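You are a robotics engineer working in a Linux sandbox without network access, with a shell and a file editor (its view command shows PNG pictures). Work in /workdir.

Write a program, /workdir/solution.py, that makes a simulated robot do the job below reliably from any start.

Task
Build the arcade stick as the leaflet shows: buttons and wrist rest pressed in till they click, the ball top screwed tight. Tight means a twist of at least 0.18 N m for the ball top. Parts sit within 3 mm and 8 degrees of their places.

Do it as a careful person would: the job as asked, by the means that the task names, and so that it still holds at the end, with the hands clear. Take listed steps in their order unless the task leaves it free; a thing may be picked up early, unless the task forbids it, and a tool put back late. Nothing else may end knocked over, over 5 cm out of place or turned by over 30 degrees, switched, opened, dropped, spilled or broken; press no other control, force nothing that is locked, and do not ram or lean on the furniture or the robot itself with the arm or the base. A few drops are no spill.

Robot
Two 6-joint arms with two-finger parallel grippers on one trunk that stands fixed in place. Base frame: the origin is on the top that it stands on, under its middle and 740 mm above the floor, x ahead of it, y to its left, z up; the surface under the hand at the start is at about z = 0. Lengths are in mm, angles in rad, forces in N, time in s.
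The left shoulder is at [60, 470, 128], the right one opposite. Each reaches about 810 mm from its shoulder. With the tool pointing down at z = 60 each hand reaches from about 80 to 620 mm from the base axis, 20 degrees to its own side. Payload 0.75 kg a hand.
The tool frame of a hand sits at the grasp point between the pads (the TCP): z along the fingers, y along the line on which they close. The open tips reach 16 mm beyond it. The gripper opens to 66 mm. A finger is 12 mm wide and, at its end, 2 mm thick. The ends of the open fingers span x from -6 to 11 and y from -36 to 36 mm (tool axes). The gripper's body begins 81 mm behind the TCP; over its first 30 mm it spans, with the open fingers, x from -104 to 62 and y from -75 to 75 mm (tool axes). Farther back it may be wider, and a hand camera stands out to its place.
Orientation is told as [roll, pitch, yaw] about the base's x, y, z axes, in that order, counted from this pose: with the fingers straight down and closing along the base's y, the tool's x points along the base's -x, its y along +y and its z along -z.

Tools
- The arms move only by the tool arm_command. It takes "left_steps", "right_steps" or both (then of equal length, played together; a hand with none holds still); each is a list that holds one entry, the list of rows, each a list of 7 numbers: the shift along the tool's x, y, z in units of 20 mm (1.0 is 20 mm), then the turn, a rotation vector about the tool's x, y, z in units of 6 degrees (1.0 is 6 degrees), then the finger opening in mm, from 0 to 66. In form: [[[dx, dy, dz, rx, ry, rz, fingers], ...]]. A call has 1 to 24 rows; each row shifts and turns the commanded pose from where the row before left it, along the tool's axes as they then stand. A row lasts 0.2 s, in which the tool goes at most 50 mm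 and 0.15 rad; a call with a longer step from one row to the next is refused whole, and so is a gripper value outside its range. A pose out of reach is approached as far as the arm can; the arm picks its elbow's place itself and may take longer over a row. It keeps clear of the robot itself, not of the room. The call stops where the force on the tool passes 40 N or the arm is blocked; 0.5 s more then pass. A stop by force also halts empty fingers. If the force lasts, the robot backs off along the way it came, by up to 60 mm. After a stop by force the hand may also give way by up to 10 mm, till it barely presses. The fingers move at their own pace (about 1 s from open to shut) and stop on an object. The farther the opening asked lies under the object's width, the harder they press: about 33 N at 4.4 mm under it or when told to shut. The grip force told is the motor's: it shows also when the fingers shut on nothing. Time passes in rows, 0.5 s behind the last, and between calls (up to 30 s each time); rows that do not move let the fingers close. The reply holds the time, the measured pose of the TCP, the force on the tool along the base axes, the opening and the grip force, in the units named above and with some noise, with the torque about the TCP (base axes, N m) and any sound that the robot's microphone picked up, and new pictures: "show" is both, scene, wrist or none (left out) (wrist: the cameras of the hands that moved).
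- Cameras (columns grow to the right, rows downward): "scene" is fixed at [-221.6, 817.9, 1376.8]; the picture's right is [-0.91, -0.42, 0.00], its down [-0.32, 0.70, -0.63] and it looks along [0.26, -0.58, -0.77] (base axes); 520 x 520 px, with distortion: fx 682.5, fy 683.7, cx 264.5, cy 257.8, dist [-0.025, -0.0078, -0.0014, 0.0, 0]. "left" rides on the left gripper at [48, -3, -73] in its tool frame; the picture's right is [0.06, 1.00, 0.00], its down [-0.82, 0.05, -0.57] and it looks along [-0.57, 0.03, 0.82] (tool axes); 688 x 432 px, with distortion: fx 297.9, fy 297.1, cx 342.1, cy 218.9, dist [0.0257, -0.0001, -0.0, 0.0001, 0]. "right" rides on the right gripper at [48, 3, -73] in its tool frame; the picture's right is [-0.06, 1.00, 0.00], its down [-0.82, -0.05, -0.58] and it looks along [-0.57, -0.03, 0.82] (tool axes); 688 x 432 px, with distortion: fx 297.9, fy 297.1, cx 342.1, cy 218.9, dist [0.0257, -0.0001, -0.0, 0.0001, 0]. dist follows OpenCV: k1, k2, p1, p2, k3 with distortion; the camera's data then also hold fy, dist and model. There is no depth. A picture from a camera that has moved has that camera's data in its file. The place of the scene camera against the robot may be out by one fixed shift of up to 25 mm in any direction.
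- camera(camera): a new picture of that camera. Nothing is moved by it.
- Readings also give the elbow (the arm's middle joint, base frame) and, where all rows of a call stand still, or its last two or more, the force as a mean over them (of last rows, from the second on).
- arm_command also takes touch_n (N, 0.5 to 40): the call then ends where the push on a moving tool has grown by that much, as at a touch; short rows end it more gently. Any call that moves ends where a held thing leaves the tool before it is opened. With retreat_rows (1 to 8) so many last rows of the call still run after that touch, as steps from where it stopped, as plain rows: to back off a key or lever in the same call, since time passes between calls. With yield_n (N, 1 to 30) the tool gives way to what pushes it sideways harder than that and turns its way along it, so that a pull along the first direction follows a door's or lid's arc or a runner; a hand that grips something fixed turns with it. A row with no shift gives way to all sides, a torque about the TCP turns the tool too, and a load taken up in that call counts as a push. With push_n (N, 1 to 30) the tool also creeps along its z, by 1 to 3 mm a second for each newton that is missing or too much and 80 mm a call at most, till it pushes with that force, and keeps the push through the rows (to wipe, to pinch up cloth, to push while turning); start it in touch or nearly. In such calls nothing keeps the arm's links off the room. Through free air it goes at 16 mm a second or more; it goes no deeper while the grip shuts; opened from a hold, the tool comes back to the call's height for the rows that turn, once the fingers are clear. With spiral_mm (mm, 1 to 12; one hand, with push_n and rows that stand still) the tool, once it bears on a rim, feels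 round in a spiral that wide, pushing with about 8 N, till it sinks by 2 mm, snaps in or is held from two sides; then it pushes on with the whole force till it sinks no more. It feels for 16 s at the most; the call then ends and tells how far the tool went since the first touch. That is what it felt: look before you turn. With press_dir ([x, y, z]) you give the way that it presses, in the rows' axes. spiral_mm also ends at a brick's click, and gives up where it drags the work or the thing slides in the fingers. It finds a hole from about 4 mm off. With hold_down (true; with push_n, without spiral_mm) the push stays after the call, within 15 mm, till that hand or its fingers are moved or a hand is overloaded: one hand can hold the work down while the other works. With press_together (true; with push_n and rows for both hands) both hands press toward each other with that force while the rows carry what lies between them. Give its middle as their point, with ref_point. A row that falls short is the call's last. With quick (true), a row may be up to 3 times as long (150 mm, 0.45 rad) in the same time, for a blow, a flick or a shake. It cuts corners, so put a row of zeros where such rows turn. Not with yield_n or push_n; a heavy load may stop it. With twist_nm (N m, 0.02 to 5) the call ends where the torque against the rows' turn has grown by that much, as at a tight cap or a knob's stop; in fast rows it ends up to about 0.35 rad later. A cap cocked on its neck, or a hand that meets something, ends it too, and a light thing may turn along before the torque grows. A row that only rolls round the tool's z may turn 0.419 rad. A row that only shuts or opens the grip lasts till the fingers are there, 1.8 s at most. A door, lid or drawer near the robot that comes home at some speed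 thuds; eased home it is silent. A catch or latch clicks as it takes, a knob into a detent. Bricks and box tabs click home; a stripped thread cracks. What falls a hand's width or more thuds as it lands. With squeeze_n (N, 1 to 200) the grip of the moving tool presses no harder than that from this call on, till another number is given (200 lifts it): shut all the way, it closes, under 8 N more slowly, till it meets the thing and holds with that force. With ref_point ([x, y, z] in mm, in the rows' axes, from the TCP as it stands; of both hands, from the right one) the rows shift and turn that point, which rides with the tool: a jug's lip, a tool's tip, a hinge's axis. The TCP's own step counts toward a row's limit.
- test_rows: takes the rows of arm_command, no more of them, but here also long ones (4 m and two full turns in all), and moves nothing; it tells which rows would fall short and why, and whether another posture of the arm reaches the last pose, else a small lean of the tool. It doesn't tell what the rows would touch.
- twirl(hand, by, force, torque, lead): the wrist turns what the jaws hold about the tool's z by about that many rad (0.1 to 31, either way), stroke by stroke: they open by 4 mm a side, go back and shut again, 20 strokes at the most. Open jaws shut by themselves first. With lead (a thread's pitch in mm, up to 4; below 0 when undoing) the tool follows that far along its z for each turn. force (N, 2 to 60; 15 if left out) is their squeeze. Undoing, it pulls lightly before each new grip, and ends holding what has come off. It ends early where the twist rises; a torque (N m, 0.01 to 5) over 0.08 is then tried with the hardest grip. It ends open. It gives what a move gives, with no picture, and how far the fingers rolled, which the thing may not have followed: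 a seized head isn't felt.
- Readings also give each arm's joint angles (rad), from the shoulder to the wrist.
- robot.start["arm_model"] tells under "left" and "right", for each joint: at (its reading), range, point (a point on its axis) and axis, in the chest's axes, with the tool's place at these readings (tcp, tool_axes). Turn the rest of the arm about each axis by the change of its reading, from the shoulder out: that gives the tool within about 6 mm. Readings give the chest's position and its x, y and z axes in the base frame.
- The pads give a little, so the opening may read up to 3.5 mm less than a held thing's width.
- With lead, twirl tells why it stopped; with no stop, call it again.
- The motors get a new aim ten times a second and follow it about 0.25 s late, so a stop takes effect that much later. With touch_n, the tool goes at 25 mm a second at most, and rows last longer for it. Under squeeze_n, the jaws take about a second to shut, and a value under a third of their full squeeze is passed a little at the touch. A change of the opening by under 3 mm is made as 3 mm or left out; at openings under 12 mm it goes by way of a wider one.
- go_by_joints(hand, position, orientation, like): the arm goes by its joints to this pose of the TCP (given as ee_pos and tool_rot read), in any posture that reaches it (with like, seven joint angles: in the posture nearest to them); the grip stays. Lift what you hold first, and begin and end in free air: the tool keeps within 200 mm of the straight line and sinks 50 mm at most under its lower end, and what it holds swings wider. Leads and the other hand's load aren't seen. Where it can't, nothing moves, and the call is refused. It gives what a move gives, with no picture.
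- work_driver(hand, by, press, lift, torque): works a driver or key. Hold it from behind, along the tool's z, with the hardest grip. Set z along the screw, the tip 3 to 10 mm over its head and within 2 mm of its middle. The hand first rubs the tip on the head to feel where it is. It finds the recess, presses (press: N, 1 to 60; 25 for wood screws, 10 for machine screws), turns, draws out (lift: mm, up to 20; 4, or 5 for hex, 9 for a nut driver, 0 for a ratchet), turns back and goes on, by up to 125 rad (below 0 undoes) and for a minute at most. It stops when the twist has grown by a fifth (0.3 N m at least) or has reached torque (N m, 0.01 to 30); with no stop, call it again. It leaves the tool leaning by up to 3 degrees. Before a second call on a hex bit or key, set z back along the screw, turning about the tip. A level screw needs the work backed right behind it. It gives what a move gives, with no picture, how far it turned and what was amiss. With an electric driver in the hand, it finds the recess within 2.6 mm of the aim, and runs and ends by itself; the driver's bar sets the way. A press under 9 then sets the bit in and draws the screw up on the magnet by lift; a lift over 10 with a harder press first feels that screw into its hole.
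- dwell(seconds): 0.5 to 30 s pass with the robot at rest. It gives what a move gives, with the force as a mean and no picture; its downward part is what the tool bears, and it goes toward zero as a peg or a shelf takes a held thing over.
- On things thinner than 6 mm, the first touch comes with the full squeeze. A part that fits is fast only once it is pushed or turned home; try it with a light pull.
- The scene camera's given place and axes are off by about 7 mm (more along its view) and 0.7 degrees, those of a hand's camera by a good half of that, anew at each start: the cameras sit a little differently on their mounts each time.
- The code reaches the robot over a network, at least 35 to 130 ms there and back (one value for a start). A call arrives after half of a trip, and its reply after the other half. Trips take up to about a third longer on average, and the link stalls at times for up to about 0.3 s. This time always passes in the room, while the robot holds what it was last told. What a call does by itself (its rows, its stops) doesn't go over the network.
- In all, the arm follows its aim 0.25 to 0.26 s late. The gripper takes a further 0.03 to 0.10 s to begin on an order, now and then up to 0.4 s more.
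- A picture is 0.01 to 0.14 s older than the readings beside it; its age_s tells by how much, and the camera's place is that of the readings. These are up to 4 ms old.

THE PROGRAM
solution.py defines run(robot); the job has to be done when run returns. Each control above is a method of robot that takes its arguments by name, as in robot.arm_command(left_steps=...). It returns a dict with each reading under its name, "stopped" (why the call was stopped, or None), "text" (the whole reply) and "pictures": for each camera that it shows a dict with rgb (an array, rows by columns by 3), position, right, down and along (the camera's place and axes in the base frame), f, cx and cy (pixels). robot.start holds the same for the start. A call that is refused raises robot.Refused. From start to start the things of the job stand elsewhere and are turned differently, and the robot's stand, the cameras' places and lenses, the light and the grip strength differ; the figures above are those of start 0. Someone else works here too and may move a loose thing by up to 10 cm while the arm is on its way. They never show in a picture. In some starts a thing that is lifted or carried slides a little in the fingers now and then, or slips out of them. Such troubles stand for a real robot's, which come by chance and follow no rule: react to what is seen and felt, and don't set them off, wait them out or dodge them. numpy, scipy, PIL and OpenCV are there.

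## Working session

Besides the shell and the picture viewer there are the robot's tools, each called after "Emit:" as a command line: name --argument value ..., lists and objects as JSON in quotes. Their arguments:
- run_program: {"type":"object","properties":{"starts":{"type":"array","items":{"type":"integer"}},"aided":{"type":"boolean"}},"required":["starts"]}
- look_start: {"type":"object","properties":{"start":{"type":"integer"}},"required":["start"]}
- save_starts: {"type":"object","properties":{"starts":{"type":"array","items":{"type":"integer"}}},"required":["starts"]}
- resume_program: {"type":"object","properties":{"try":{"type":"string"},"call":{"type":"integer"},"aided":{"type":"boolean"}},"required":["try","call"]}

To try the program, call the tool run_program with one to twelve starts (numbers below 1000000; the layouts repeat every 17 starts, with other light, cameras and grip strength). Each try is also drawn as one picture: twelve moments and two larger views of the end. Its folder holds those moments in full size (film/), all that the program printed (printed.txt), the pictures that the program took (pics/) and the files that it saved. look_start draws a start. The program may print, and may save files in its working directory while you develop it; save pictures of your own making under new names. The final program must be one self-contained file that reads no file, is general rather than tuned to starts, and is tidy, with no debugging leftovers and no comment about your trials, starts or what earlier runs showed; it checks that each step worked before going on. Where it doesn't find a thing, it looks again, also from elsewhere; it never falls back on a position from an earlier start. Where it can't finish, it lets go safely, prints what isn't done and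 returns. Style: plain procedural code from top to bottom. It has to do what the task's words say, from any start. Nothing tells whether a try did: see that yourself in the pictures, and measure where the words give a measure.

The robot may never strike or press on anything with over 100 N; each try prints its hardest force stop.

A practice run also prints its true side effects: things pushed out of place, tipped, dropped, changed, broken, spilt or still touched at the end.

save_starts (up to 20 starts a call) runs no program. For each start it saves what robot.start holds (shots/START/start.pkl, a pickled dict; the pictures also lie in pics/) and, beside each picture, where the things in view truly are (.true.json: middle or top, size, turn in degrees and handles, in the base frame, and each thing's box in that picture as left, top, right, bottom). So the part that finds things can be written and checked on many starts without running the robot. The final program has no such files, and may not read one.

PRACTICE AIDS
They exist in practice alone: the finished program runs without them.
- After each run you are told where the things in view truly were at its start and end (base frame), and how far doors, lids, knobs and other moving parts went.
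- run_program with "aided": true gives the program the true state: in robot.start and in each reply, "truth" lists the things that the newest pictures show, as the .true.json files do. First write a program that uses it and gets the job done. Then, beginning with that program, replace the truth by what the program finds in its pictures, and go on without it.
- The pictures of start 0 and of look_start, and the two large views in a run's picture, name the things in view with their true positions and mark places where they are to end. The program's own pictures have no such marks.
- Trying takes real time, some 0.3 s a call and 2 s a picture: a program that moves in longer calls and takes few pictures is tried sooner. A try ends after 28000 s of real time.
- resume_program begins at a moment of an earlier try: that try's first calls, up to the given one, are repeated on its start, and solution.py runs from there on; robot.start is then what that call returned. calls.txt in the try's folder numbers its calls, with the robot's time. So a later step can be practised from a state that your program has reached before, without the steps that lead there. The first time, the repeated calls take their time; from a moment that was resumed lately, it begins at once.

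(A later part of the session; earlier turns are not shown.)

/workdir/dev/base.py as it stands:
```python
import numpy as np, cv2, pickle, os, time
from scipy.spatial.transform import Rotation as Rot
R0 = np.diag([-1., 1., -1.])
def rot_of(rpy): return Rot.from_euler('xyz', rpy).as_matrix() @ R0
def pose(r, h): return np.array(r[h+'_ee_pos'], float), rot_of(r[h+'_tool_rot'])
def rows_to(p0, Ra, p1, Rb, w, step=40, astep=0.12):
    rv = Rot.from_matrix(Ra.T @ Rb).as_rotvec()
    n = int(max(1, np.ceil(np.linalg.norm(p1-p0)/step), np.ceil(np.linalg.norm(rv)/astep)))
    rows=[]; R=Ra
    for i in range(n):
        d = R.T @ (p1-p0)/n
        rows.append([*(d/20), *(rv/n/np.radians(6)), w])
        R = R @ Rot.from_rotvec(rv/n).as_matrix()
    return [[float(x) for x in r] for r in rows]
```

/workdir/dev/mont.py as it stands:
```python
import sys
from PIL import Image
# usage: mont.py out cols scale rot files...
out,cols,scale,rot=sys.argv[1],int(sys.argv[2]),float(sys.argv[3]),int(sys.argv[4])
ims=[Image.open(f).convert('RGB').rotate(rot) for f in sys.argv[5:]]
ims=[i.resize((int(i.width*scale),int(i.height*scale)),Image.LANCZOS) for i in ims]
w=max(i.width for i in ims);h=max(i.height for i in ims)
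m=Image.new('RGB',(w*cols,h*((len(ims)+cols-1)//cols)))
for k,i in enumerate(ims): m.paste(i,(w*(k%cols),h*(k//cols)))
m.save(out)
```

```bash
cd /workdir; cat >> dev/base.py <<'EOF'
CAM=np.array([48.,0,-73])
class A:
    def __init__(s,robot,h):
        s.robot=robot;s.h=h;s.r=robot.start;s.p,s.R=pose(s.r,h);s.w=s.r[h+'_width'];s.log=[]
    def go(s,p,R=None,w=None,show=None,step=40,pad=0,**kw):
        p=np.array(p,float); R=s.R if R is None else R; w=s.w if w is None else w
        rows=rows_to(s.p,s.R,p,R,min(w,66),step)+[[0,0,0,0,0,0,min(w,66)]]*pad
        while rows:
            a=dict(kw); a[s.h+'_steps']=[rows[:24]]; rows=rows[24:]
            if show and not rows: a['show']=show
            s.r=s.robot.arm_command(**a)
        s.p,s.R,s.w=p,R,w
        if show: s.log.append(s.r)
        return s.r
    def look(s,pt,yaw,pitch,d,w=None,roll=0):
        R=rot_of([roll,pitch,yaw]); al=R@np.array([-.57,0,.82])
        p=np.array(pt)-al*d-R@CAM
        return s.go(p,R,w,show='wrist',pad=1)
    def say(s,tag=''):
        r=s.r;h=s.h
        print(tag,r['time_s'],np.round(np.array(r[h+'_ee_pos'])-s.p,1),r[h+'_ee_pos'],r[h+'_tool_rot'],r[h+'_wrist_force'],r[h+'_width'],r[h+'_gripper_force'],r['stopped'],{k:v for k,v in r.items() if 'sound' in k or 'heard' in k} or '')
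EOF
cat > dev/t2.py <<'EOF'
def run(robot):
    L=A(robot,'left');R=A(robot,'right')
    L.go([300,330,260],R0)
    # case from above and aslant
    for pt,yaw,pitch,d in [([289,-146,45],0,0.6,230),([289,-146,45],0.5,0.6,200),([289,-146,45],-0.5,0.6,200),([310,-146,45],1.2,0.6,200),([289,-146,45],0,0.3,230),([289,-146,45],0.8,0.0,230),([289,-146,45],-0.6,0.0,230),
        ([289,-90,45],0,0.6,150),([289,-220,45],0,0.6,150),([340,-146,45],0,0.6,150),([289,-220,60],0.3,-0.3,150),([289,-220,70],0.3,-0.7,130)]:
        R.look(pt,yaw,pitch,d);R.say()
    R.go([300,-300,200],R0)
    R.look([200,-343,28],0,0.6,150);R.say()
    R.look([200,-343,28],1.2,0.2,140);R.say()
    R.go([300,-350,160],R0)
    R.look([400,-393,13],0,0.6,140);R.say()
    R.look([400,-393,13],0,0.0,130);R.say()
    R.look([469,-312,17],0.5,0.6,140);R.say()
    R.look([469,-312,17],0,0.0,140);R.say()
    R.look([451,-250,17],0.9,0.0,140);R.say()
    R.go([300,-350,200],R0,w=0,pad=5,show='wrist')
    R.go([300,-350,200],R0,w=15,pad=5,show='wrist')
    R.go([300,-350,200],R0,w=33,pad=5,show='wrist')
    R.go([300,-350,200],R0,w=45,pad=5,show='wrist')
    L.go([250,200,200],R0)
    L.look([178,104,12],-1.3,0.6,140);L.say()
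    L.look([178,104,12],-1.6,0.0,130);L.say()
    L.look([178,104,12],-1.9,-0.6,130);L.say()
    L.go([250,200,200],R0)
    L.look([437,73,12],-0.5,0.6,140);L.say()
    L.look([437,90,12],0,-0.0,140);L.say()
    L.look([368,87,12],0,-0.65,125);L.say()
    pickle.dump(R.log+L.log,open('log.pkl','wb'))
    print('\n'*30)
EOF
cat dev/base.py dev/t2.py > solution.py
```

```text
(no output)
```

Emit:
run_program --starts '[9]'

```text
start 9: the program ran to its end; ended at 77 s after 34 calls; force stops 0; side effects: none; picture: runs/005_start9/film.png
truly, at the start (base frame, mm): arcade stick case middle [289.0, -146.0, 44.0], turned 86.0 degrees; lever sleeve middle [400.0, -393.0, 13.0], turned 177.0 degrees; dust disc middle [200.0, -343.0, 28.0], turned -94.0 degrees; arcade button middle [225.0, 41.0, 12.0], turned -65.0 degrees; arcade button middle [90.0, 30.0, 12.0], turned 45.0 degrees; arcade button middle [104.0, -156.0, 12.0], turned 25.0 degrees; arcade button middle [178.0, 104.0, 12.0], turned 100.0 degrees; arcade button middle [368.0, 87.0, 12.0], turned 7.0 degrees; arcade button middle [150.0, -59.0, 12.0], turned -86.0 degrees; menu button middle [437.0, 73.0, 12.0], turned -174.0 degrees; menu button middle [441.0, 119.0, 12.0], turned 171.0 degrees; wrist rest middle [451.0, -182.0, 8.0], turned -92.0 degrees; ball top middle [469.0, -312.0, 17.0], turned -105.0 degrees; solid state drive middle [325.0, 232.0, 54.0], turned -90.0 degrees; solid state drive middle [325.0, 275.0, 54.0], turned -90.0 degrees; peg holder middle [200.0, -343.0, 17.0], turned -94.0 degrees
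truly, at the end (base frame, mm): arcade stick case middle [289.0, -146.0, 44.0], turned 86.0 degrees; lever sleeve middle [400.0, -393.0, 13.0], turned 177.0 degrees; dust disc middle [200.0, -343.0, 28.0], turned -94.0 degrees; arcade button middle [225.0, 41.0, 12.0], turned -65.0 degrees; arcade button middle [90.0, 30.0, 12.0], turned 45.0 degrees; arcade button middle [104.0, -156.0, 12.0], turned 25.0 degrees; arcade button middle [178.0, 104.0, 12.0], turned 100.0 degrees; arcade button middle [368.0, 87.0, 12.0], turned 7.0 degrees; arcade button middle [150.0, -59.0, 12.0], turned -86.0 degrees; menu button middle [437.0, 73.0, 12.0], turned -174.0 degrees; menu button middle [441.0, 119.0, 12.0], turned 171.0 degrees; wrist rest middle [451.0, -182.0, 8.0], turned -92.0 degrees; ball top middle [469.0, -312.0, 17.0], turned -105.0 degrees; solid state drive middle [325.0, 232.0, 54.0], turned -90.0 degrees; processor middle [240.0, 255.0, 28.0], turned -90.0 degrees; peg holder middle [200.0, -343.0, 17.0], turned -94.0 degrees
 -145.9, 187.1] [-0.005, 0.592, -0.005] [-3.5, -4.1, -0.2] 66.0 0.1 None 
 5.5 [ 0.4 -0.6  0.7] [286.7, -148.1, 158.1] [-0.005, 0.6, 0.49] [-3.0, -3.9, -0.6] 66.0 0.0 None 
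 8.1 [ 0.4  0.7 -5.3] [286.7, -143.8, 152.1] [-0.016, 0.597, -0.497] [4.1, 4.3, 0.5] 66.0 0.0 None 
 11.9 [ 0.2 -0.1  1.2] [309.1, -149.0, 158.6] [-0.005, 0.606, 1.192] [-0.3, -1.0, 0.6] 66.0 0.1 None 
 14.8 [ 3.6 -1.  -5.1] [247.4, -147.0, 174.9] [-0.014, 0.302, 0.004] [3.6, 3.0, 0.3] 66.0 0.1 None 
 17.2 [ 1.9  0.6 -1.8] [233.0, -205.0, 158.8] [-0.004, 0.01, 0.796] [2.8, 2.8, 1.5] 66.0 0.0 None 
 20.4 [-0.7 -2.9 -0.4] [219.7, -102.0, 160.2] [0.002, -0.007, -0.595] [-1.3, -3.5, -0.7] 66.0 0.1 None 
 22.8 [-0.4 -0.7  1.5] [285.9, -90.7, 108.9] [-0.012, 0.588, -0.004] [-3.9, -4.0, 0.6] 66.0 0.1 None 
 24.4 [-0.5  0.5 -3.8] [285.8, -219.5, 103.6] [-0.012, 0.608, -0.002] [3.5, 2.3, -0.9] 66.0 0.1 None 
 25.7 [ 0.2 -2.2  0.6] [337.5, -148.2, 108.0] [-0.003, 0.593, 0.004] [-4.3, -3.8, -1.5] 66.0 0.0 None 
 28.1 [ 2.4  1.6 -0.3] [243.1, -233.4, 96.4] [-0.007, -0.297, 0.306] [1.4, 3.7, 0.2] 66.0 0.1 None 
 29.7 [3.1 2.  4.4] [252.4, -230.3, 83.3] [0.007, -0.716, 0.295] [0.4, 0.8, 1.2] 66.0 0.1 None 
 33.4 [4.2 0.5 4.1] [201.5, -342.5, 94.5] [0.004, 0.585, 0.01] [0.0, -0.6, 2.3] 66.0 0.1 None 
 36.4 [1.9 2.3 0.5] [193.6, -362.0, 75.8] [0.002, 0.199, 1.196] [1.9, 2.0, 0.4] 66.0 0.0 None 
 41.0 [-1.   2.   1.9] [396.4, -391.0, 67.4] [0.002, 0.595, 0.0] [-4.2, -0.8, 0.6] 66.0 0.0 None 
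 42.7 [ 0.9  2.  -1.7] [374.8, -391.0, 44.9] [0.005, 0.016, 0.005] [4.3, 0.8, -1.0] 66.0 0.1 None 
 44.9 [0.2 1.7 5.2] [466.9, -311.6, 74.7] [0.002, 0.597, 0.494] [-16.9, -6.3, 7.4] 66.0 0.0 None 
 47.1 [ 0.8  1.7 -4.3] [438.0, -310.3, 54.5] [-0.002, 0.019, 0.001] [3.5, 1.3, -0.3] 66.0 0.0 None 
 49.5 [-0.4  0.1  0.8] [430.8, -274.8, 59.6] [0.002, 0.0, 0.901] [-2.8, -2.2, 0.4] 66.0 0.1 None 
 63.3 [ 2.3  1.2 -0.2] [179.6, 107.7, 64.3] [0.011, 0.592, -1.292] [-1.7, 5.3, 0.0] 66.0 0.1 None 
 65.3 [ 1.3 -1.3 -2.3] [180.1, 128.8, 43.3] [0.009, 0.012, -1.599] [1.2, -3.9, -1.1] 66.0 0.1 None 
 67.3 [ 1.9 -3.8  4.4] [193.0, 138.5, 29.4] [0.028, -0.607, -1.922] [0.3, -1.2, 0.7] 66.0 0.1 None 
 73.1 [-38.6  25.1  26.5] [396.1, 99.4, 91.0] [0.024, 0.48, -0.396] [-5.5, 4.5, -0.5] 66.0 0.1 None 
 75.3 [-36.3  21.3  14.8] [368.9, 111.3, 68.6] [-0.031, -0.101, 0.092] [3.6, -4.4, 0.1] 66.0 0.1 None 
 77.3 [-30.6  10.4  19.3] [301.0, 97.4, 40.7] [-0.073, -0.766, 0.14] [-0.7, -1.4, 1.4] 66.0 0.1 None
```

```bash
cd /workdir; ls runs/005_start9/pics/*png | tr '\n' ' '; F=($(ls runs/005_start9/pics/*.png | grep -v 000_)); python3 dev/mont.py /tmp/m.png 2 1 180 ${F[0]} ${F[3]} ${F[7]} ${F[8]} ${F[10]} ${F[11]};  python3 dev/mont.py /tmp/m2.png 2 1 180 ${F[12]} ${F[13]} ${F[15]} ${F[16]} ${F[17]} ${F[18]}; python3 dev/mont.py /tmp/m3.png 2 1 180 ${F[19]} ${F[21]} ${F[23]} ${F[24]} ${F[25]} ${F[28]}
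```

```text
runs/005_start9/pics/000_left.png runs/005_start9/pics/000_right.png runs/005_start9/pics/000_scene.png runs/005_start9/pics/002_right.png runs/005_start9/pics/003_right.png runs/005_start9/pics/005_right.png runs/005_start9/pics/006_right.png runs/005_start9/pics/008_right.png runs/005_start9/pics/009_right.png runs/005_start9/pics/011_right.png runs/005_start9/pics/012_right.png runs/005_start9/pics/014_right.png runs/005_start9/pics/015_right.png runs/005_start9/pics/016_right.png runs/005_start9/pics/018_right.png runs/005_start9/pics/020_right.png runs/005_start9/pics/022_right.png runs/005_start9/pics/025_right.png runs/005_start9/pics/026_right.png runs/005_start9/pics/027_right.png runs/005_start9/pics/029_right.png runs/005_start9/pics/030_right.png runs/005_start9/pics/031_right.png runs/005_start9/pics/033_right.png runs/005_start9/pics/034_right.png runs/005_start9/pics/035_right.png runs/005_start9/pics/038_left.png runs/005_start9/pics/039_left.png runs/005_start9/pics/041_left.png runs/005_start9/pics/044_left.png runs/005_start9/pics/045_left.png runs/005_start9/pics/046_left.png 
```

View /tmp/m.png

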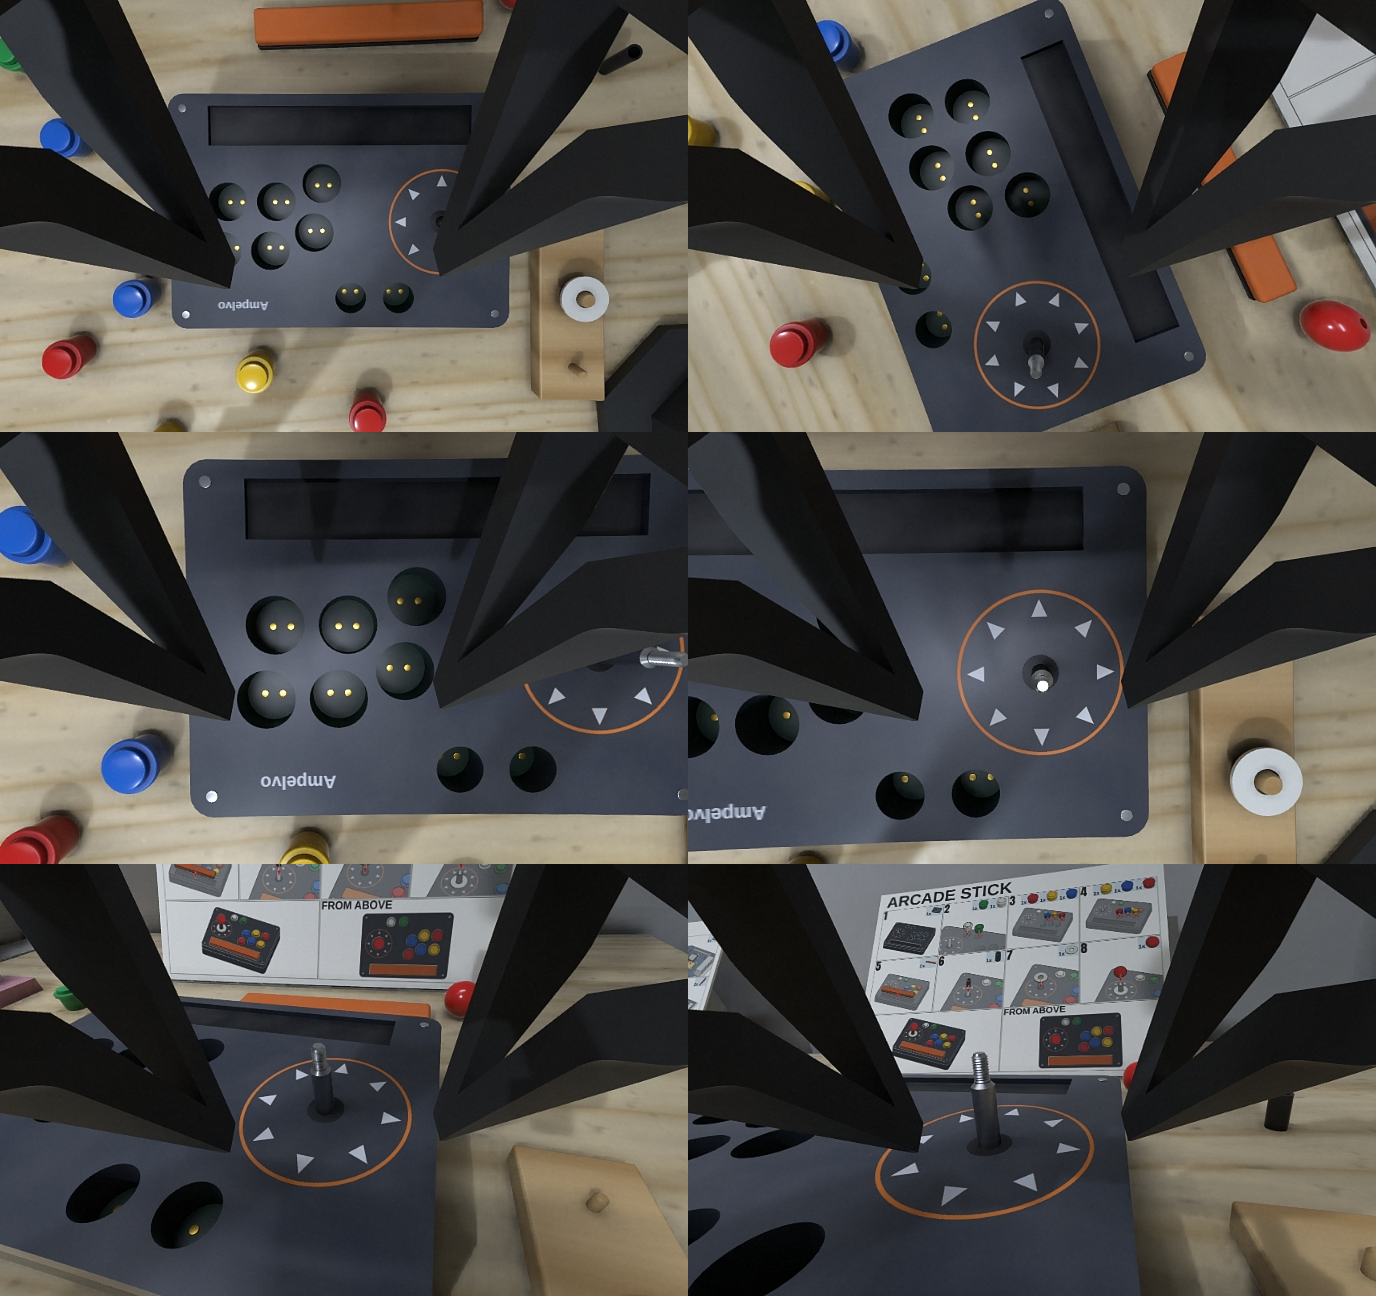

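View /tmp/m2.png

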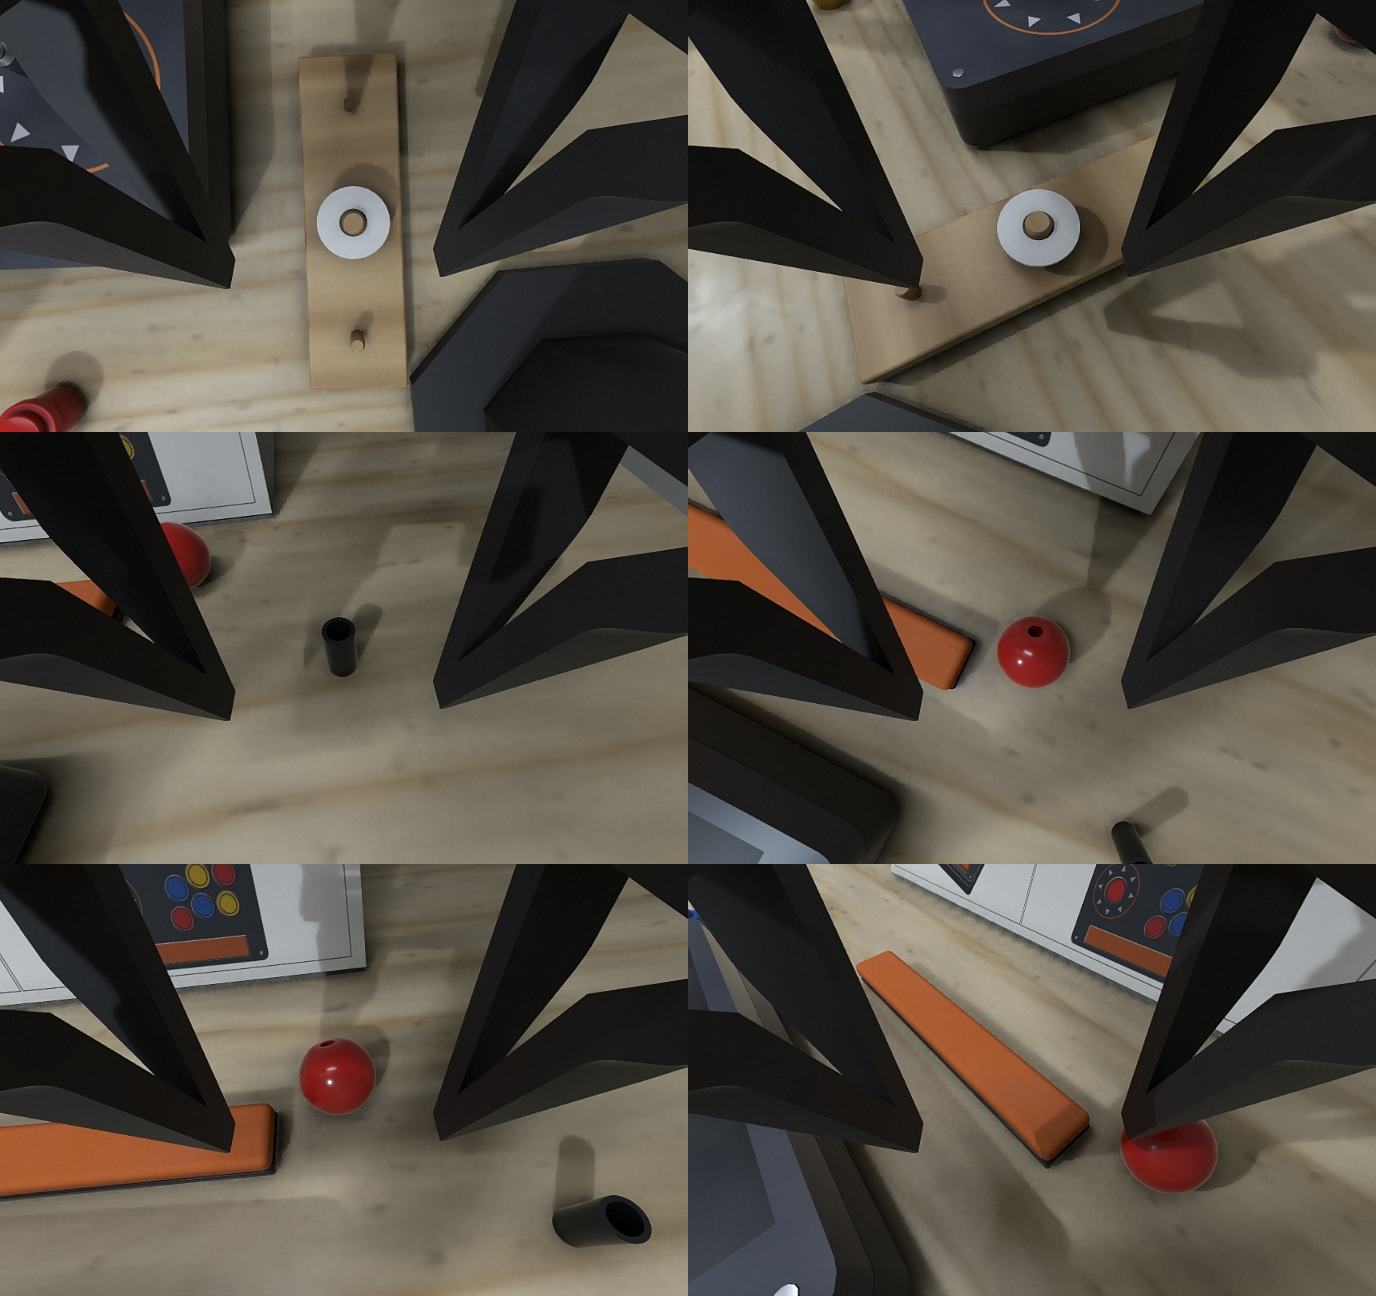

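View /tmp/m3.png

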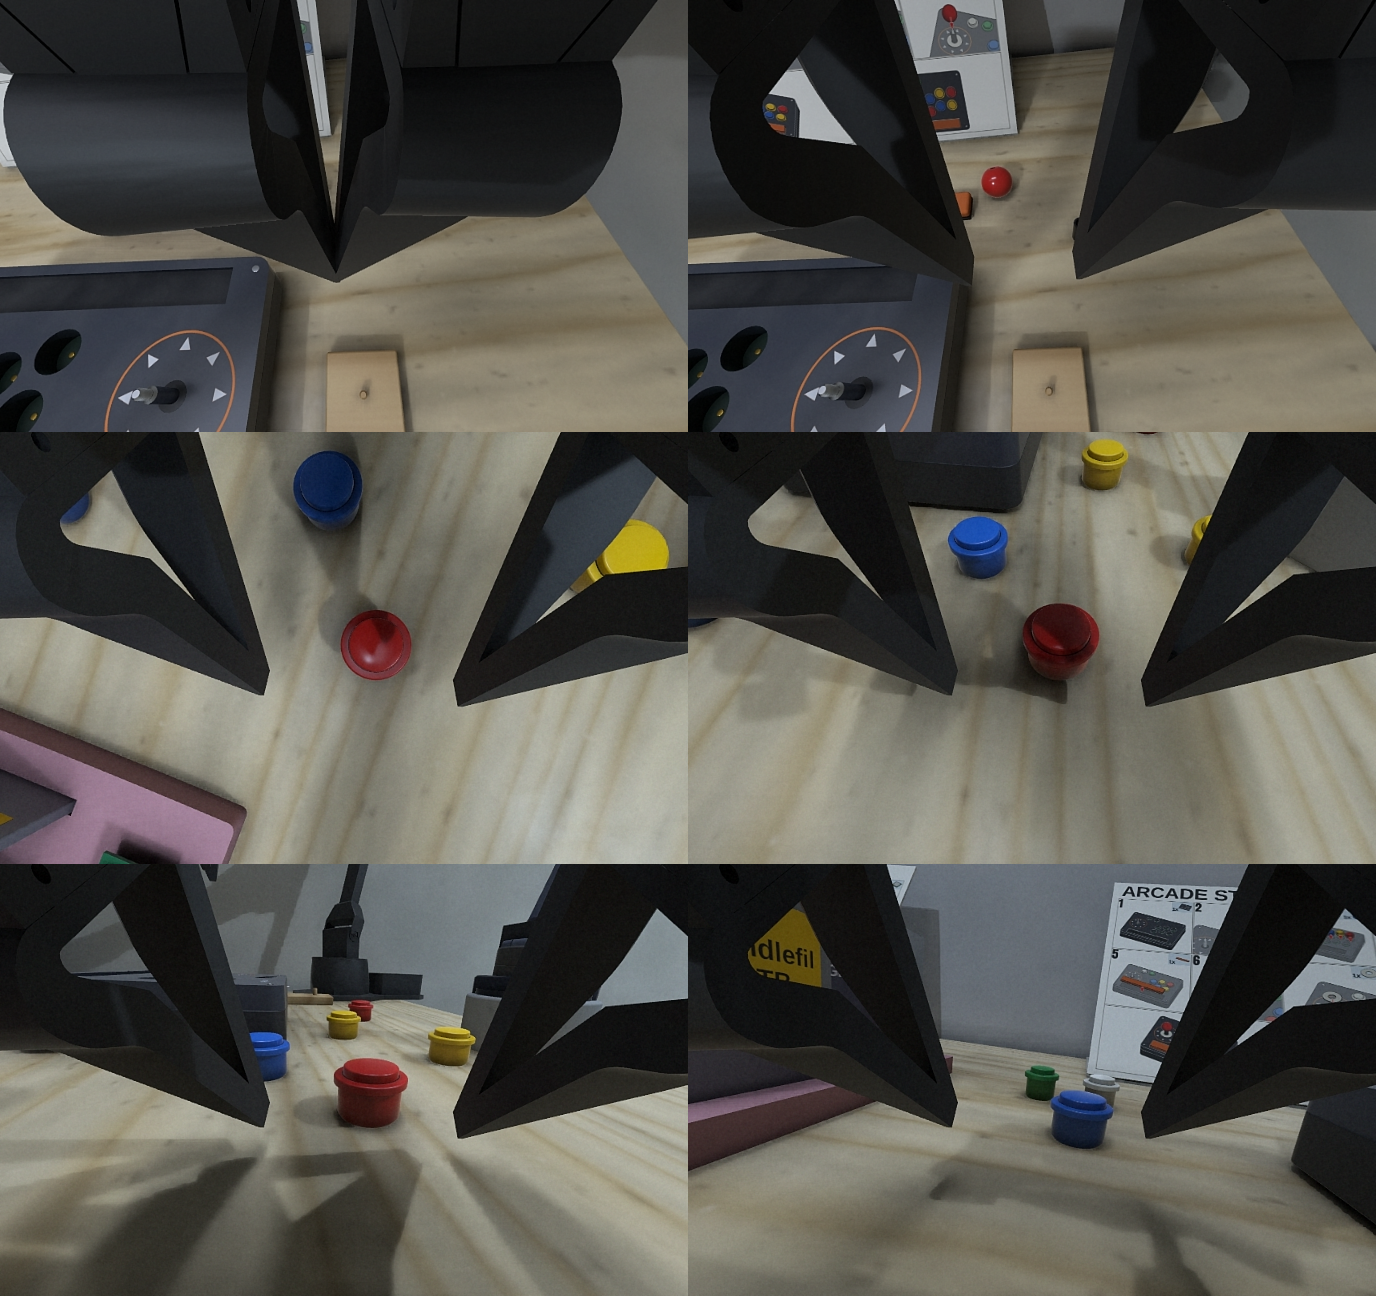

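```bash
cd /workdir; cat > dev/cal1.py <<'EOF'
import numpy as np, cv2, pickle, json, glob
from scipy.spatial.transform import Rotation as Rot
from scipy.ndimage import map_coordinates, gaussian_filter
from scipy.optimize import least_squares
def proj(P,pic,R,t):
    q=(P-t)@R; x=q[:,0]/q[:,2];y=q[:,1]/q[:,2]; k1,k2,p1,p2,k3=pic['dist']; r2=x*x+y*y; d=1+k1*r2+k2*r2*r2
    xd=x*d+2*p1*x*y+p2*(r2+2*x*x); yd=y*d+p1*(r2+2*y*y)+2*p2*x*y
    return np.c_[pic['f']*xd+pic['cx'],pic['fy']*yd+pic['cy']]
def camR(pic):
    R=np.c_[pic['right'],pic['down'],pic['along']];u,_,v=np.linalg.svd(R);return u@v
log=pickle.load(open('runs/005_start9/log.pkl','rb'))
c=np.array([289,-146,45.]);Rc=Rot.from_euler('z',86,degrees=True).as_matrix()
ims=[]
for k in [0,3,7,8]:
    pic=log[k]['pictures']['right']
    g=np.mgrid[110:-110:-0.33,-150:150:0.33]
    P=np.c_[g[1].ravel(),g[0].ravel(),0*g[0].ravel()]@Rc.T+c
    uv=proj(P,pic,camR(pic),pic['position']).reshape(*g[0].shape,2).astype(np.float32)
    ims.append(cv2.remap(pic['rgb'],uv[...,0],uv[...,1],cv2.INTER_LINEAR))
m=np.vstack([np.hstack(ims[:2]),np.hstack(ims[2:])])
cv2.imwrite('/tmp/m.png',cv2.resize(m[...,::-1],None,fx=.7,fy=.7,interpolation=cv2.INTER_AREA))
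EOF
python3 dev/cal1.py
```

```text
(no output)
```

View /tmp/m.png

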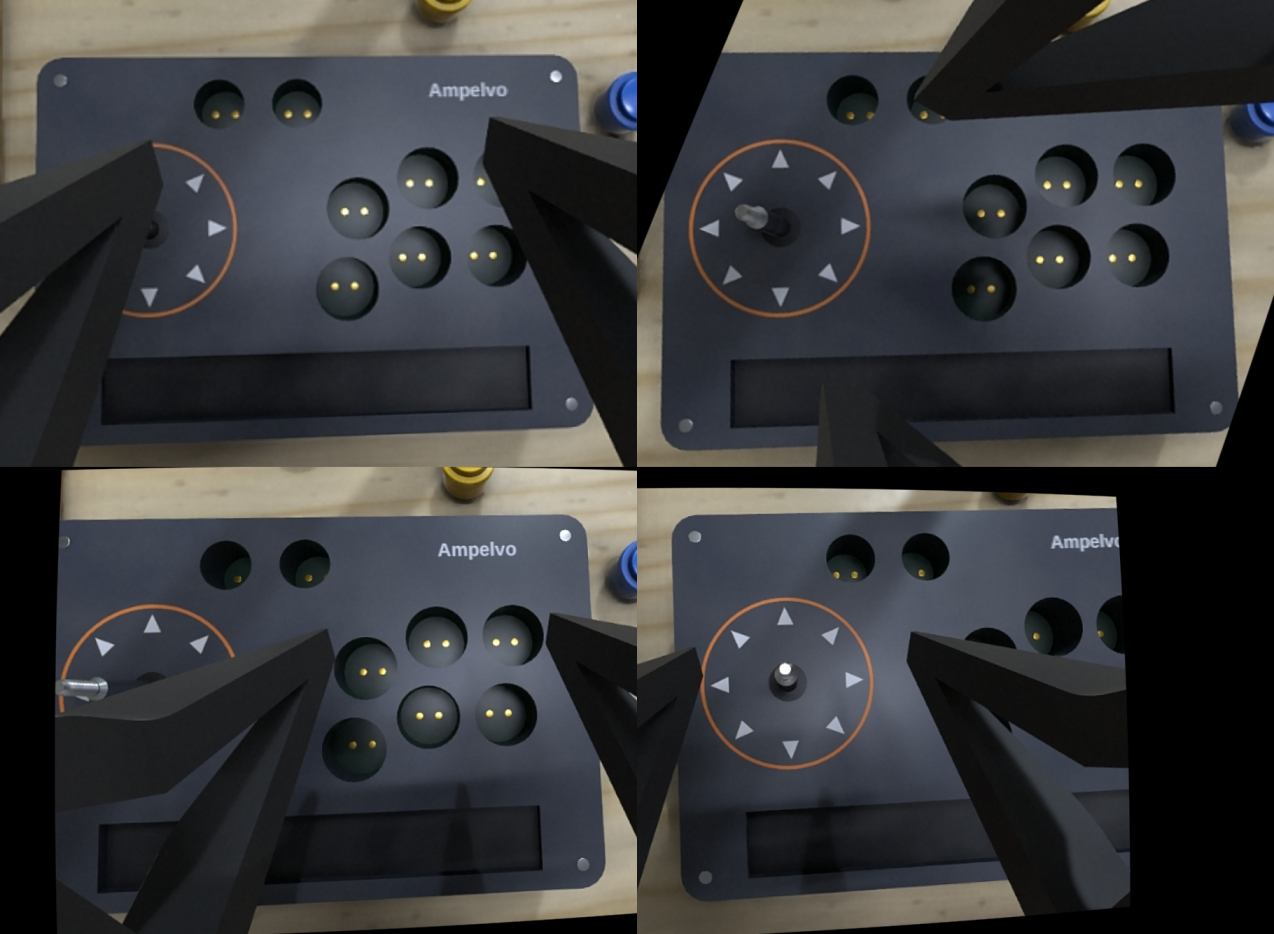

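```bash
cd /workdir; cat > dev/cal2.py <<'EOF'
import numpy as np, cv2, pickle, json, glob,sys
from scipy.spatial.transform import Rotation as Rot
from scipy.ndimage import map_coordinates, gaussian_filter
from scipy.optimize import least_squares
def proj(P,pic,R,t):
    q=(P-t)@R; z=np.maximum(q[:,2],1);x=q[:,0]/z;y=q[:,1]/z; k1,k2,p1,p2,k3=pic['dist']; r2=np.minimum(x*x+y*y,4); d=1+k1*r2+k2*r2*r2
    xd=x*d+2*p1*x*y+p2*(r2+2*x*x); yd=y*d+p1*(r2+2*y*y)+2*p2*x*y
    return np.c_[pic['f']*xd+pic['cx'],pic['fy']*yd+pic['cy']]
def camR(pic):
    R=np.c_[pic['right'],pic['down'],pic['along']];u,_,v=np.linalg.svd(R);return u@v
M0=np.array([14,-22,19,16,49,-8,53,30,86,-8,90,30,-44,67,-8,67, 15,12, -77,8, 40,42, -100,100,-80,-50, 28,36,4., 120,80,3.])
def model(m):
    P=[];N=[];K=[]  # N points to the brighter side; K channel
    def circ(c,r,n,s,k):
        a=np.arange(n)*2*np.pi/n; e=np.c_[np.cos(a),np.sin(a)]
        P.append(c+r*e);N.append(s*e);K.extend([k]*n)
    def line(a,b,n,k,s=1):
        a=np.array(a,float);b=np.array(b,float);d=(b-a)/np.linalg.norm(b-a)
        P.append(a+(b-a)*((np.arange(n)+.5)/n)[:,None]);N.append(np.tile(s*np.array([d[1],-d[0]]),(n,1)));K.extend([k]*n)
    for i in range(8): circ(m[2*i:2*i+2],m[16 if i<6 else 17],24,1,0)
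    c=m[18:20]; circ(c,m[20],48,1,1);circ(c,m[21],48,-1,1)
    x0,x1,y0,y1=m[22:26]
    line((x0,y0),(x1,y0),30,0);line((x1,y0),(x1,y1),6,0);line((x1,y1),(x0,y1),30,0);line((x0,y1),(x0,y0),6,0)
    for i in range(8):
        e=np.array([np.cos(i*np.pi/4),np.sin(i*np.pi/4)]);t=np.array([-e[1],e[0]])
        a=c+e*m[26]-t*m[28];b=c+e*m[27];d=c+e*m[26]+t*m[28]
        for p,q in((a,b),(b,d),(d,a)): line(p*.8+q*.2,p*.2+q*.8,2,0,-1)
    for sx in(-1,1):
        for sy in(-1,1): circ(np.array([sx*m[29],sy*m[30]]),m[31],6,-1,0)
    line((-115,-90),(115,-90),24,2);line((130,-75),(130,75),16,2);line((115,90),(-115,90),24,2);line((-130,75),(-130,-75),16,2)
    P=np.vstack(P);N=np.vstack(N);z=np.zeros((len(P),1))
    return np.c_[P,z],np.c_[N,z],np.array(K)
def chans(pic,s=0.7):
    f=gaussian_filter(pic['rgb'].astype(np.float32),(s,s,0))
    g=np.sqrt(f.mean(2))/4; o=(f[...,0]-f[...,2])/80
    return [g,o,g]
def measure(ch,pic,R,t,P,N,K,rng):
    uv=proj(P,pic,R,t); T=np.cross([0,0,1.],N); tt=proj(P+T*.3,pic,R,t)-uv; n=np.c_[tt[:,1],-tt[:,0]];n/=np.linalg.norm(n,axis=1)[:,None]+1e-9
    n*=np.sign(((proj(P+N*.3,pic,R,t)-uv)*n).sum(1))[:,None]
    s=np.arange(-rng,rng+.01,.5); g=np.zeros((len(P),len(s)))
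    X=uv[:,None]+n[:,None]*s[None,:,None]
    for k in range(3):
        i=K==k; f=lambda d:map_coordinates(ch[k],[X[i][...,1]+d*n[i,1:],X[i][...,0]+d*n[i,:1]],order=1,mode='nearest')
        g[i]=f(.8)-f(-.8)
    j=np.argmax(np.minimum(g,9)*np.exp(-.5*(s/(rng*.8))**2),1); 
    a=np.arange(len(P))
    for _ in range(2):
        j=np.clip(j,1,len(s)-2); j=j+np.argmax(np.c_[g[a,j-1],g[a,j],g[a,j+1]],1)-1
    ok=(j>0)&(j<len(s)-1);j=np.clip(j,1,len(s)-2)
    g0,g1,g2=g[a,j-1],g[a,j],g[a,j+1]; d=s[j]+.5*np.clip(.5*(g0-g2)/np.minimum(g0-2*g1+g2,-1e-9),-1,1)
    ok&=(g1>.06)&(uv[:,0]>4)&(uv[:,0]<683)&(uv[:,1]>4)&(uv[:,1]<427)&((P-t)@R[:,2]>10)
    # outline: only far edges
    ok&=~((K==2)&(((t-P)*N).sum(1)>0))
    return uv+n*d[:,None],n,ok
def fit(pic,R,t,m,piv,rngs=(24,18,12,8,5,3,2,2)):
    ch=chans(pic);P,N,K=model(m)
    for rng in rngs:
        e,n,ok=measure(ch,pic,R,t,P,N,K,rng)
        def up(x):
            D=Rot.from_rotvec(x[:3]/100).as_matrix();return D@R,piv+D@(t-piv)+x[3:]
        f=lambda x:np.r_[((proj(P[ok],pic,*up(x))-e[ok])*n[ok]).sum(1),x*.1]
        r=least_squares(f,np.zeros(6),loss='cauchy',f_scale=max(rng/6,.35));R,t=up(r.x)
    res=r.fun[:-6]; good=np.zeros(len(P),bool);good[np.where(ok)[0][abs(res)<1]]=True
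    return R,t,e,n,good
R0 = np.diag([-1., 1., -1.])
if __name__=='__main__':
    D=[]
    for run,c,yaw,ks in[('005_start9',[289,-146,45.],86,range(0,12)),('003_start3',[310,-150,45.],-90,range(3,8))]:
        log=pickle.load(open(f'runs/{run}/log.pkl','rb'));Rc=Rot.from_euler('z',yaw,degrees=True).as_matrix()
        for k in ks:
            r=log[k];pic=r['pictures']['right'];piv=Rc.T@(np.array(r['right_ee_pos'])-c)
            Rr,tr=Rc.T@camR(pic),Rc.T@(pic['position']-c)
            best=None
            for rv in [(0,0,0),(4,0,0),(-4,0,0),(0,4,0),(0,-4,0),(0,0,4),(0,0,-4)]:
                Dm=Rot.from_rotvec(np.radians(rv)).as_matrix()
                o=fit(pic,Dm@Rr,piv+Dm@(tr-piv),M0,piv)
                if best is None or o[4].sum()>best[4].sum(): best=o
            D.append(dict(pic=pic,R=best[0],t=best[1],piv=piv,Rr=Rr,tr=tr,r=r,Rc=Rc,c=c));print(k,best[4].sum(),end='; ')
    m=M0.copy()
    for it in range(4):
        for d in D: d['R'],d['t'],d['e'],d['n'],d['ok']=fit(d['pic'],d['R'],d['t'],m,d['piv'],(4,3,2))
        U=[d for d in D if d['ok'].sum()>120]
        def f(x):
            P=model(x[:len(m)])[0];o=[]
            for i,d in enumerate(U):
                y=x[len(m)+6*i:][:6];Dm=Rot.from_rotvec(y[:3]/100).as_matrix();ok=d['ok']
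                o.append(((proj(P[ok],d['pic'],Dm@d['R'],d['t']+y[3:])-d['e'][ok])*d['n'][ok]).sum(1))
            return np.concatenate(o)
        r=least_squares(f,np.r_[m,np.zeros(6*len(U))],loss='soft_l1',f_scale=.3,max_nfev=15);m=r.x[:len(m)]
        print(len(U),r.fun.std(),np.round(m,2).tolist())
    ims=[]
    for d in D:
        d['R'],d['t'],d['e'],d['n'],d['ok']=fit(d['pic'],d['R'],d['t'],m,d['piv'],(3,2,2))
        E=d['R']@d['Rr'].T; Rt=Rot.from_euler('xyz',d['r']['right_tool_rot']).as_matrix()@R0
        rv=d['Rc']@Rot.from_matrix(E).as_rotvec(degrees=True)
        dp=d['Rc']@(d['t']+E@(d['piv']-d['tr'])-d['piv'])
        print(d['ok'].sum(),'rot base',rv.round(1),'tool',(Rt.T@rv).round(1),'dTCP',dp.round(1),(Rt.T@dp).round(1),np.round(d['r']['right_joint angles'],2))
    pickle.dump((m,D),open('/tmp/cal2.pkl','wb'))
EOF
time python3 dev/cal2.py
```

```text
0 268; 1 261; 2 221; 3 260; 4 261; 5 302; 6 286; 7 225; 8 183; 9 175; 10 198; 11 76; 3 256; 4 221; 5 263; 6 276; 7 262; 16 0.2636804785460703 [13.94, -22.0, 19.89, 15.95, 48.93, -8.0, 53.91, 29.99, 85.95, -8.02, 90.91, 30.01, -44.88, 67.02, -7.98, 67.01, 14.78, 11.77, -77.87, 7.95, 39.11, 41.09, -99.91, 99.87, -80.9, -51.04, 27.64, 36.32, 3.96, 119.41, 79.32, 2.81]
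16 0.20340105930891622 [13.93, -22.04, 19.94, 15.92, 48.91, -8.05, 53.95, 29.95, 85.93, -8.07, 90.98, 29.96, -45.03, 67.0, -8.04, 66.98, 14.77, 11.77, -78.13, 8.0, 38.77, 40.9, -99.92, 99.83, -80.99, -51.13, 27.43, 36.38, 3.99, 119.26, 79.2, 2.93]
16 0.2061307512513051 [13.93, -22.04, 19.94, 15.91, 48.92, -8.05, 53.95, 29.94, 85.94, -8.07, 90.98, 29.96, -45.03, 67.0, -8.04, 66.98, 14.77, 11.77, -78.14, 8.0, 38.75, 40.89, -99.92, 99.84, -81.0, -51.13, 27.43, 36.38, 3.99, 119.24, 79.18, 2.95]
16 0.20568160459063511 [13.93, -22.04, 19.94, 15.91, 48.92, -8.05, 53.95, 29.94, 85.94, -8.07, 90.98, 29.96, -45.03, 67.0, -8.04, 66.98, 14.77, 11.77, -78.14, 8.0, 38.75, 40.89, -99.92, 99.84, -81.0, -51.13, 27.43, 36.38, 3.99, 119.24, 79.18, 2.96]
389 rot base [ 2.5  2.9 -1.2] tool [-2.7  2.9 -0.4] dTCP [ 2.8 -5.   0.9] [-1.8 -5.  -2.3] [0.76 0.39 0.   1.27 0.42 1.9  0.82]
409 rot base [ 2.4  3.  -1.4] tool [-3.7  1.5 -0.8] dTCP [ 2.7 -3.8 -1.5] [-1.3 -4.7  0.9] [0.86 0.52 0.   1.18 0.22 2.01 0.4 ]
367 rot base [ 2.7  2.8 -1.9] tool [-2.   3.8  0.9] dTCP [ 2.7 -4.7  2.6] [-2.4 -2.9 -4.7] [0.7  0.28 0.   1.57 0.55 1.55 1.11]
447 rot base [ 2.1  3.  -1.3] tool [-3.7 -0.9 -1. ] dTCP [ 1.7 -2.9 -6. ] [-1.7 -2.6  6.1] [ 0.97  0.59  0.    1.04 -0.15  2.09 -0.26]
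381 rot base [ 2.   3.2 -1.6] tool [-2.4  3.2  0.9] dTCP [ 0.5 -4.8 -0.5] [-0.6 -4.7  0.4] [0.92 0.18 0.   1.55 0.23 1.61 0.9 ]
420 rot base [ 2.   3.1 -2.2] tool [-3.7  0.8  2.2] dTCP [-0.5 -2.7 -3. ] [ 2.2 -1.5  3.1] [ 0.99 -0.1   0.    1.92 -0.    1.33  0.2 ]
407 rot base [ 1.1  3.6 -1.9] tool [1.1 3.6 1.9] dTCP [-3.2 -9.1 -3.5] [-2.4 -9.4  3.5] [ 1.16  0.16  0.    1.6  -0.01  1.38  1.76]
375 rot base [ 2.3  3.  -1.8] tool [-2.9  3.   0.2] dTCP [ 3.4 -5.1  1.2] [-2.2 -5.1 -2.8] [0.85 0.59 0.   1.21 0.43 1.75 0.83]
338 rot base [ 2.7  2.4 -2.7] tool [-3.7  2.4  0.6] dTCP [ 3.2 -2.4 -0.3] [-2.8 -2.4 -1.6] [0.64 0.32 0.   1.68 0.34 1.65 0.57]
342 rot base [ 2.7  2.6 -1.8] tool [-3.3  2.6 -0. ] dTCP [ 3.5 -4.5  0.2] [-2.7 -4.5 -2.1] [0.69 0.58 0.   1.23 0.37 1.79 0.68]
301 rot base [ 1.5  2.8 -3.3] tool [-1.2  2.3  3.8] dTCP [ 0.3 -8.6 -5.6] [ 3.8 -8.3  4.7] [ 1.05 -0.22  0.    2.3  -0.27  0.86  0.9 ]
78 rot base [2.3 3.7 0.9] tool [-3.1  2.8  1.5] dTCP [-1.9 -6.1 -3.1] [ 4.8 -5.3 -0. ] [ 1.25 -0.24  0.    2.54 -1.04  0.66  1.75]
403 rot base [-1.7 -4.5 -2.6] tool [ 1.8 -4.5  2.6] dTCP [ 4.6  7.8 -5. ] [-4.6  7.8  5. ] [ 1.01  0.06  0.    1.6  -0.01  1.48  1.01]
367 rot base [-1.7 -4.3 -2.1] tool [ 1.8 -4.3  2. ] dTCP [ 5.   7.6 -5.4] [-5.   7.5  5.5] [ 1.02  0.08  0.    1.72 -0.01  1.33  1.01]
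427 rot base [-4.9 -3.9 -2.7] tool [ 3.  -3.9  4.7] dTCP [  2.9   5.8 -12.2] [-8.3  5.9  9.3] [0.76 0.37 0.   1.24 0.35 1.89 0.81]
431 rot base [-1.9 -4.5 -2.6] tool [ 4.3 -2.2  2.7] dTCP [ 3.1  8.3 -5.5] [-7.7  4.4  5.4] [ 1.01  0.08  0.    1.58 -0.    1.5   0.32]
386 rot base [-1.7 -4.5 -2.6] tool [-1.6 -4.5  2.7] dTCP [ 5.7  6.  -5.4] [-0.5  8.4  5.3] [ 1.01  0.08  0.    1.58 -0.    1.5   1.71]
real	0m40.971s
user	0m39.184s
sys	0m0.659s
```

```bash
cd /workdir; python3 - <<'EOF'
import json,glob
seen=set()
for f in glob.glob('shots/*/pics/*.true.json'):
    for t in json.load(open(f))['things']:
        k=(t['name'],tuple(t['size']))
        if k not in seen: seen.add(k); print(f.split('/')[1],{a:b for a,b in t.items() if a!='box'})
EOF
cat > dev/t3.py <<'EOF'
def run(robot):
    L=A(robot,'left');R=A(robot,'right')
    case=[t for t in robot.start['truth'] if 'case' in t['name']][0]
    c=np.array(case['centre']);c[2]=45
    rng=np.random.default_rng(1)
    L.go([300,330,260],R0)
    for a,n in((R,36),(L,24)):
        k=0
        while k<n:
            pt=c+np.r_[rng.uniform(-50,50,2),0]
            yaw=rng.uniform(-0.8,1.8) if a is R else rng.uniform(-2.0,0.0)
            pitch=rng.choice([0,0,rng.uniform(-0.2,0.6)]);roll=rng.choice([0,rng.uniform(-.3,.3)]);d=rng.uniform(170,270)
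            Rm=rot_of([roll,pitch,yaw]);p=pt-Rm@np.array([-.57,0,.82])*d-Rm@CAM
            sh=np.array([60,470 if a is L else -470,128]);wr=p-Rm[:,2]*200
            if p[2]<115 or p[0]>370 or np.linalg.norm(wr-sh)>700 or np.hypot(*p[:2])<190: continue
            a.look(pt,yaw,pitch,d,roll=roll);k+=1
        a.go([300,-450 if a is R else 330,260],R0)
    pickle.dump((robot.start,case,R.log,L.log),open('log.pkl','wb'))
EOF
cat dev/base.py dev/t3.py > solution.py
```

```text
3 {'name': 'arcade stick case', 'centre': [310.0, -150.0, 44.0], 'size': [260.0, 180.0, 87.0], 'yaw': -90.0, 'tilt': 0, 'foot_top_z': [0.0, 87.0]}
3 {'name': 'lever sleeve', 'centre': [488.0, -171.0, 13.0], 'size': [13.0, 13.0, 27.0], 'yaw': 124.0, 'tilt': 0, 'foot_top_z': [0.0, 27.0]}
3 {'name': 'dust disc', 'centre': [312.0, -372.0, 28.0], 'size': [38.0, 38.0, 2.0], 'yaw': -110.0, 'tilt': 0, 'foot_top_z': [27.0, 29.0]}
3 {'name': 'arcade button', 'centre': [448.0, 20.0, 12.0], 'size': [33.0, 33.0, 24.0], 'yaw': -73.0, 'tilt': 0, 'foot_top_z': [0.0, 25.0]}
3 {'name': 'menu button', 'centre': [439.0, -54.0, 12.0], 'size': [27.0, 27.0, 24.0], 'yaw': 1.0, 'tilt': 0, 'foot_top_z': [0.0, 25.0]}
3 {'name': 'wrist rest', 'centre': [459.0, -252.0, 8.0], 'size': [199.0, 29.0, 16.0], 'yaw': -95.0, 'tilt': 0, 'foot_top_z': [0.0, 16.0]}
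3 {'name': 'ball top', 'centre': [433.0, -196.0, 17.0], 'size': [34.0, 34.0, 33.0], 'yaw': -111.0, 'tilt': 1, 'foot_top_z': [0.0, 33.0]}
3 {'name': 'solid state drive', 'centre': [325.0, 232.0, 54.0], 'size': [7.0, 70.0, 100.0], 'yaw': -90.0, 'tilt': 0, 'foot_top_z': [4.0, 104.0]}
3 {'name': 'peg holder', 'centre': [312.0, -372.0, 17.0], 'size': [56.0, 190.0, 33.0], 'yaw': -110.0, 'tilt': 0, 'foot_top_z': [0.0, 33.0]}
33 {'name': 'processor', 'centre': [240.0, 255.0, 28.0], 'size': [40.0, 40.0, 4.0], 'yaw': -90.0, 'tilt': 0, 'foot_top_z': [26.0, 31.0]}
8 {'name': 'twin-fan graphics card', 'centre': [446.0, 317.0, 62.0], 'size': [161.0, 38.0, 108.0], 'yaw': -90.0, 'tilt': 0, 'foot_top_z': [9.0, 116.0]}
8 {'name': 'thumb nut', 'centre': [371.0, 318.0, 29.0], 'size': [14.0, 14.0, 26.0], 'yaw': -90.0, 'tilt': 0, 'foot_top_z': [16.0, 42.0]}
17 {'name': 'leaflet', 'centre': [559.0, -162.0, 133.0], 'size': [420.0, 193.0, 265.0], 'yaw': -93.0, 'tilt': 0, 'foot_top_z': [0.0, 265.0]}
21 {'name': 'open computer frame', 'centre': [320.0, 495.0, 17.0], 'size': [270.0, 190.0, 33.0], 'yaw': -90.0, 'tilt': 0, 'foot_top_z': [0.0, 33.0]}
14 {'name': 'memory bar', 'centre': [285.0, 355.0, 31.0], 'size': [7.0, 133.0, 38.0], 'yaw': -90.0, 'tilt': 0, 'foot_top_z': [12.0, 50.0]}
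```

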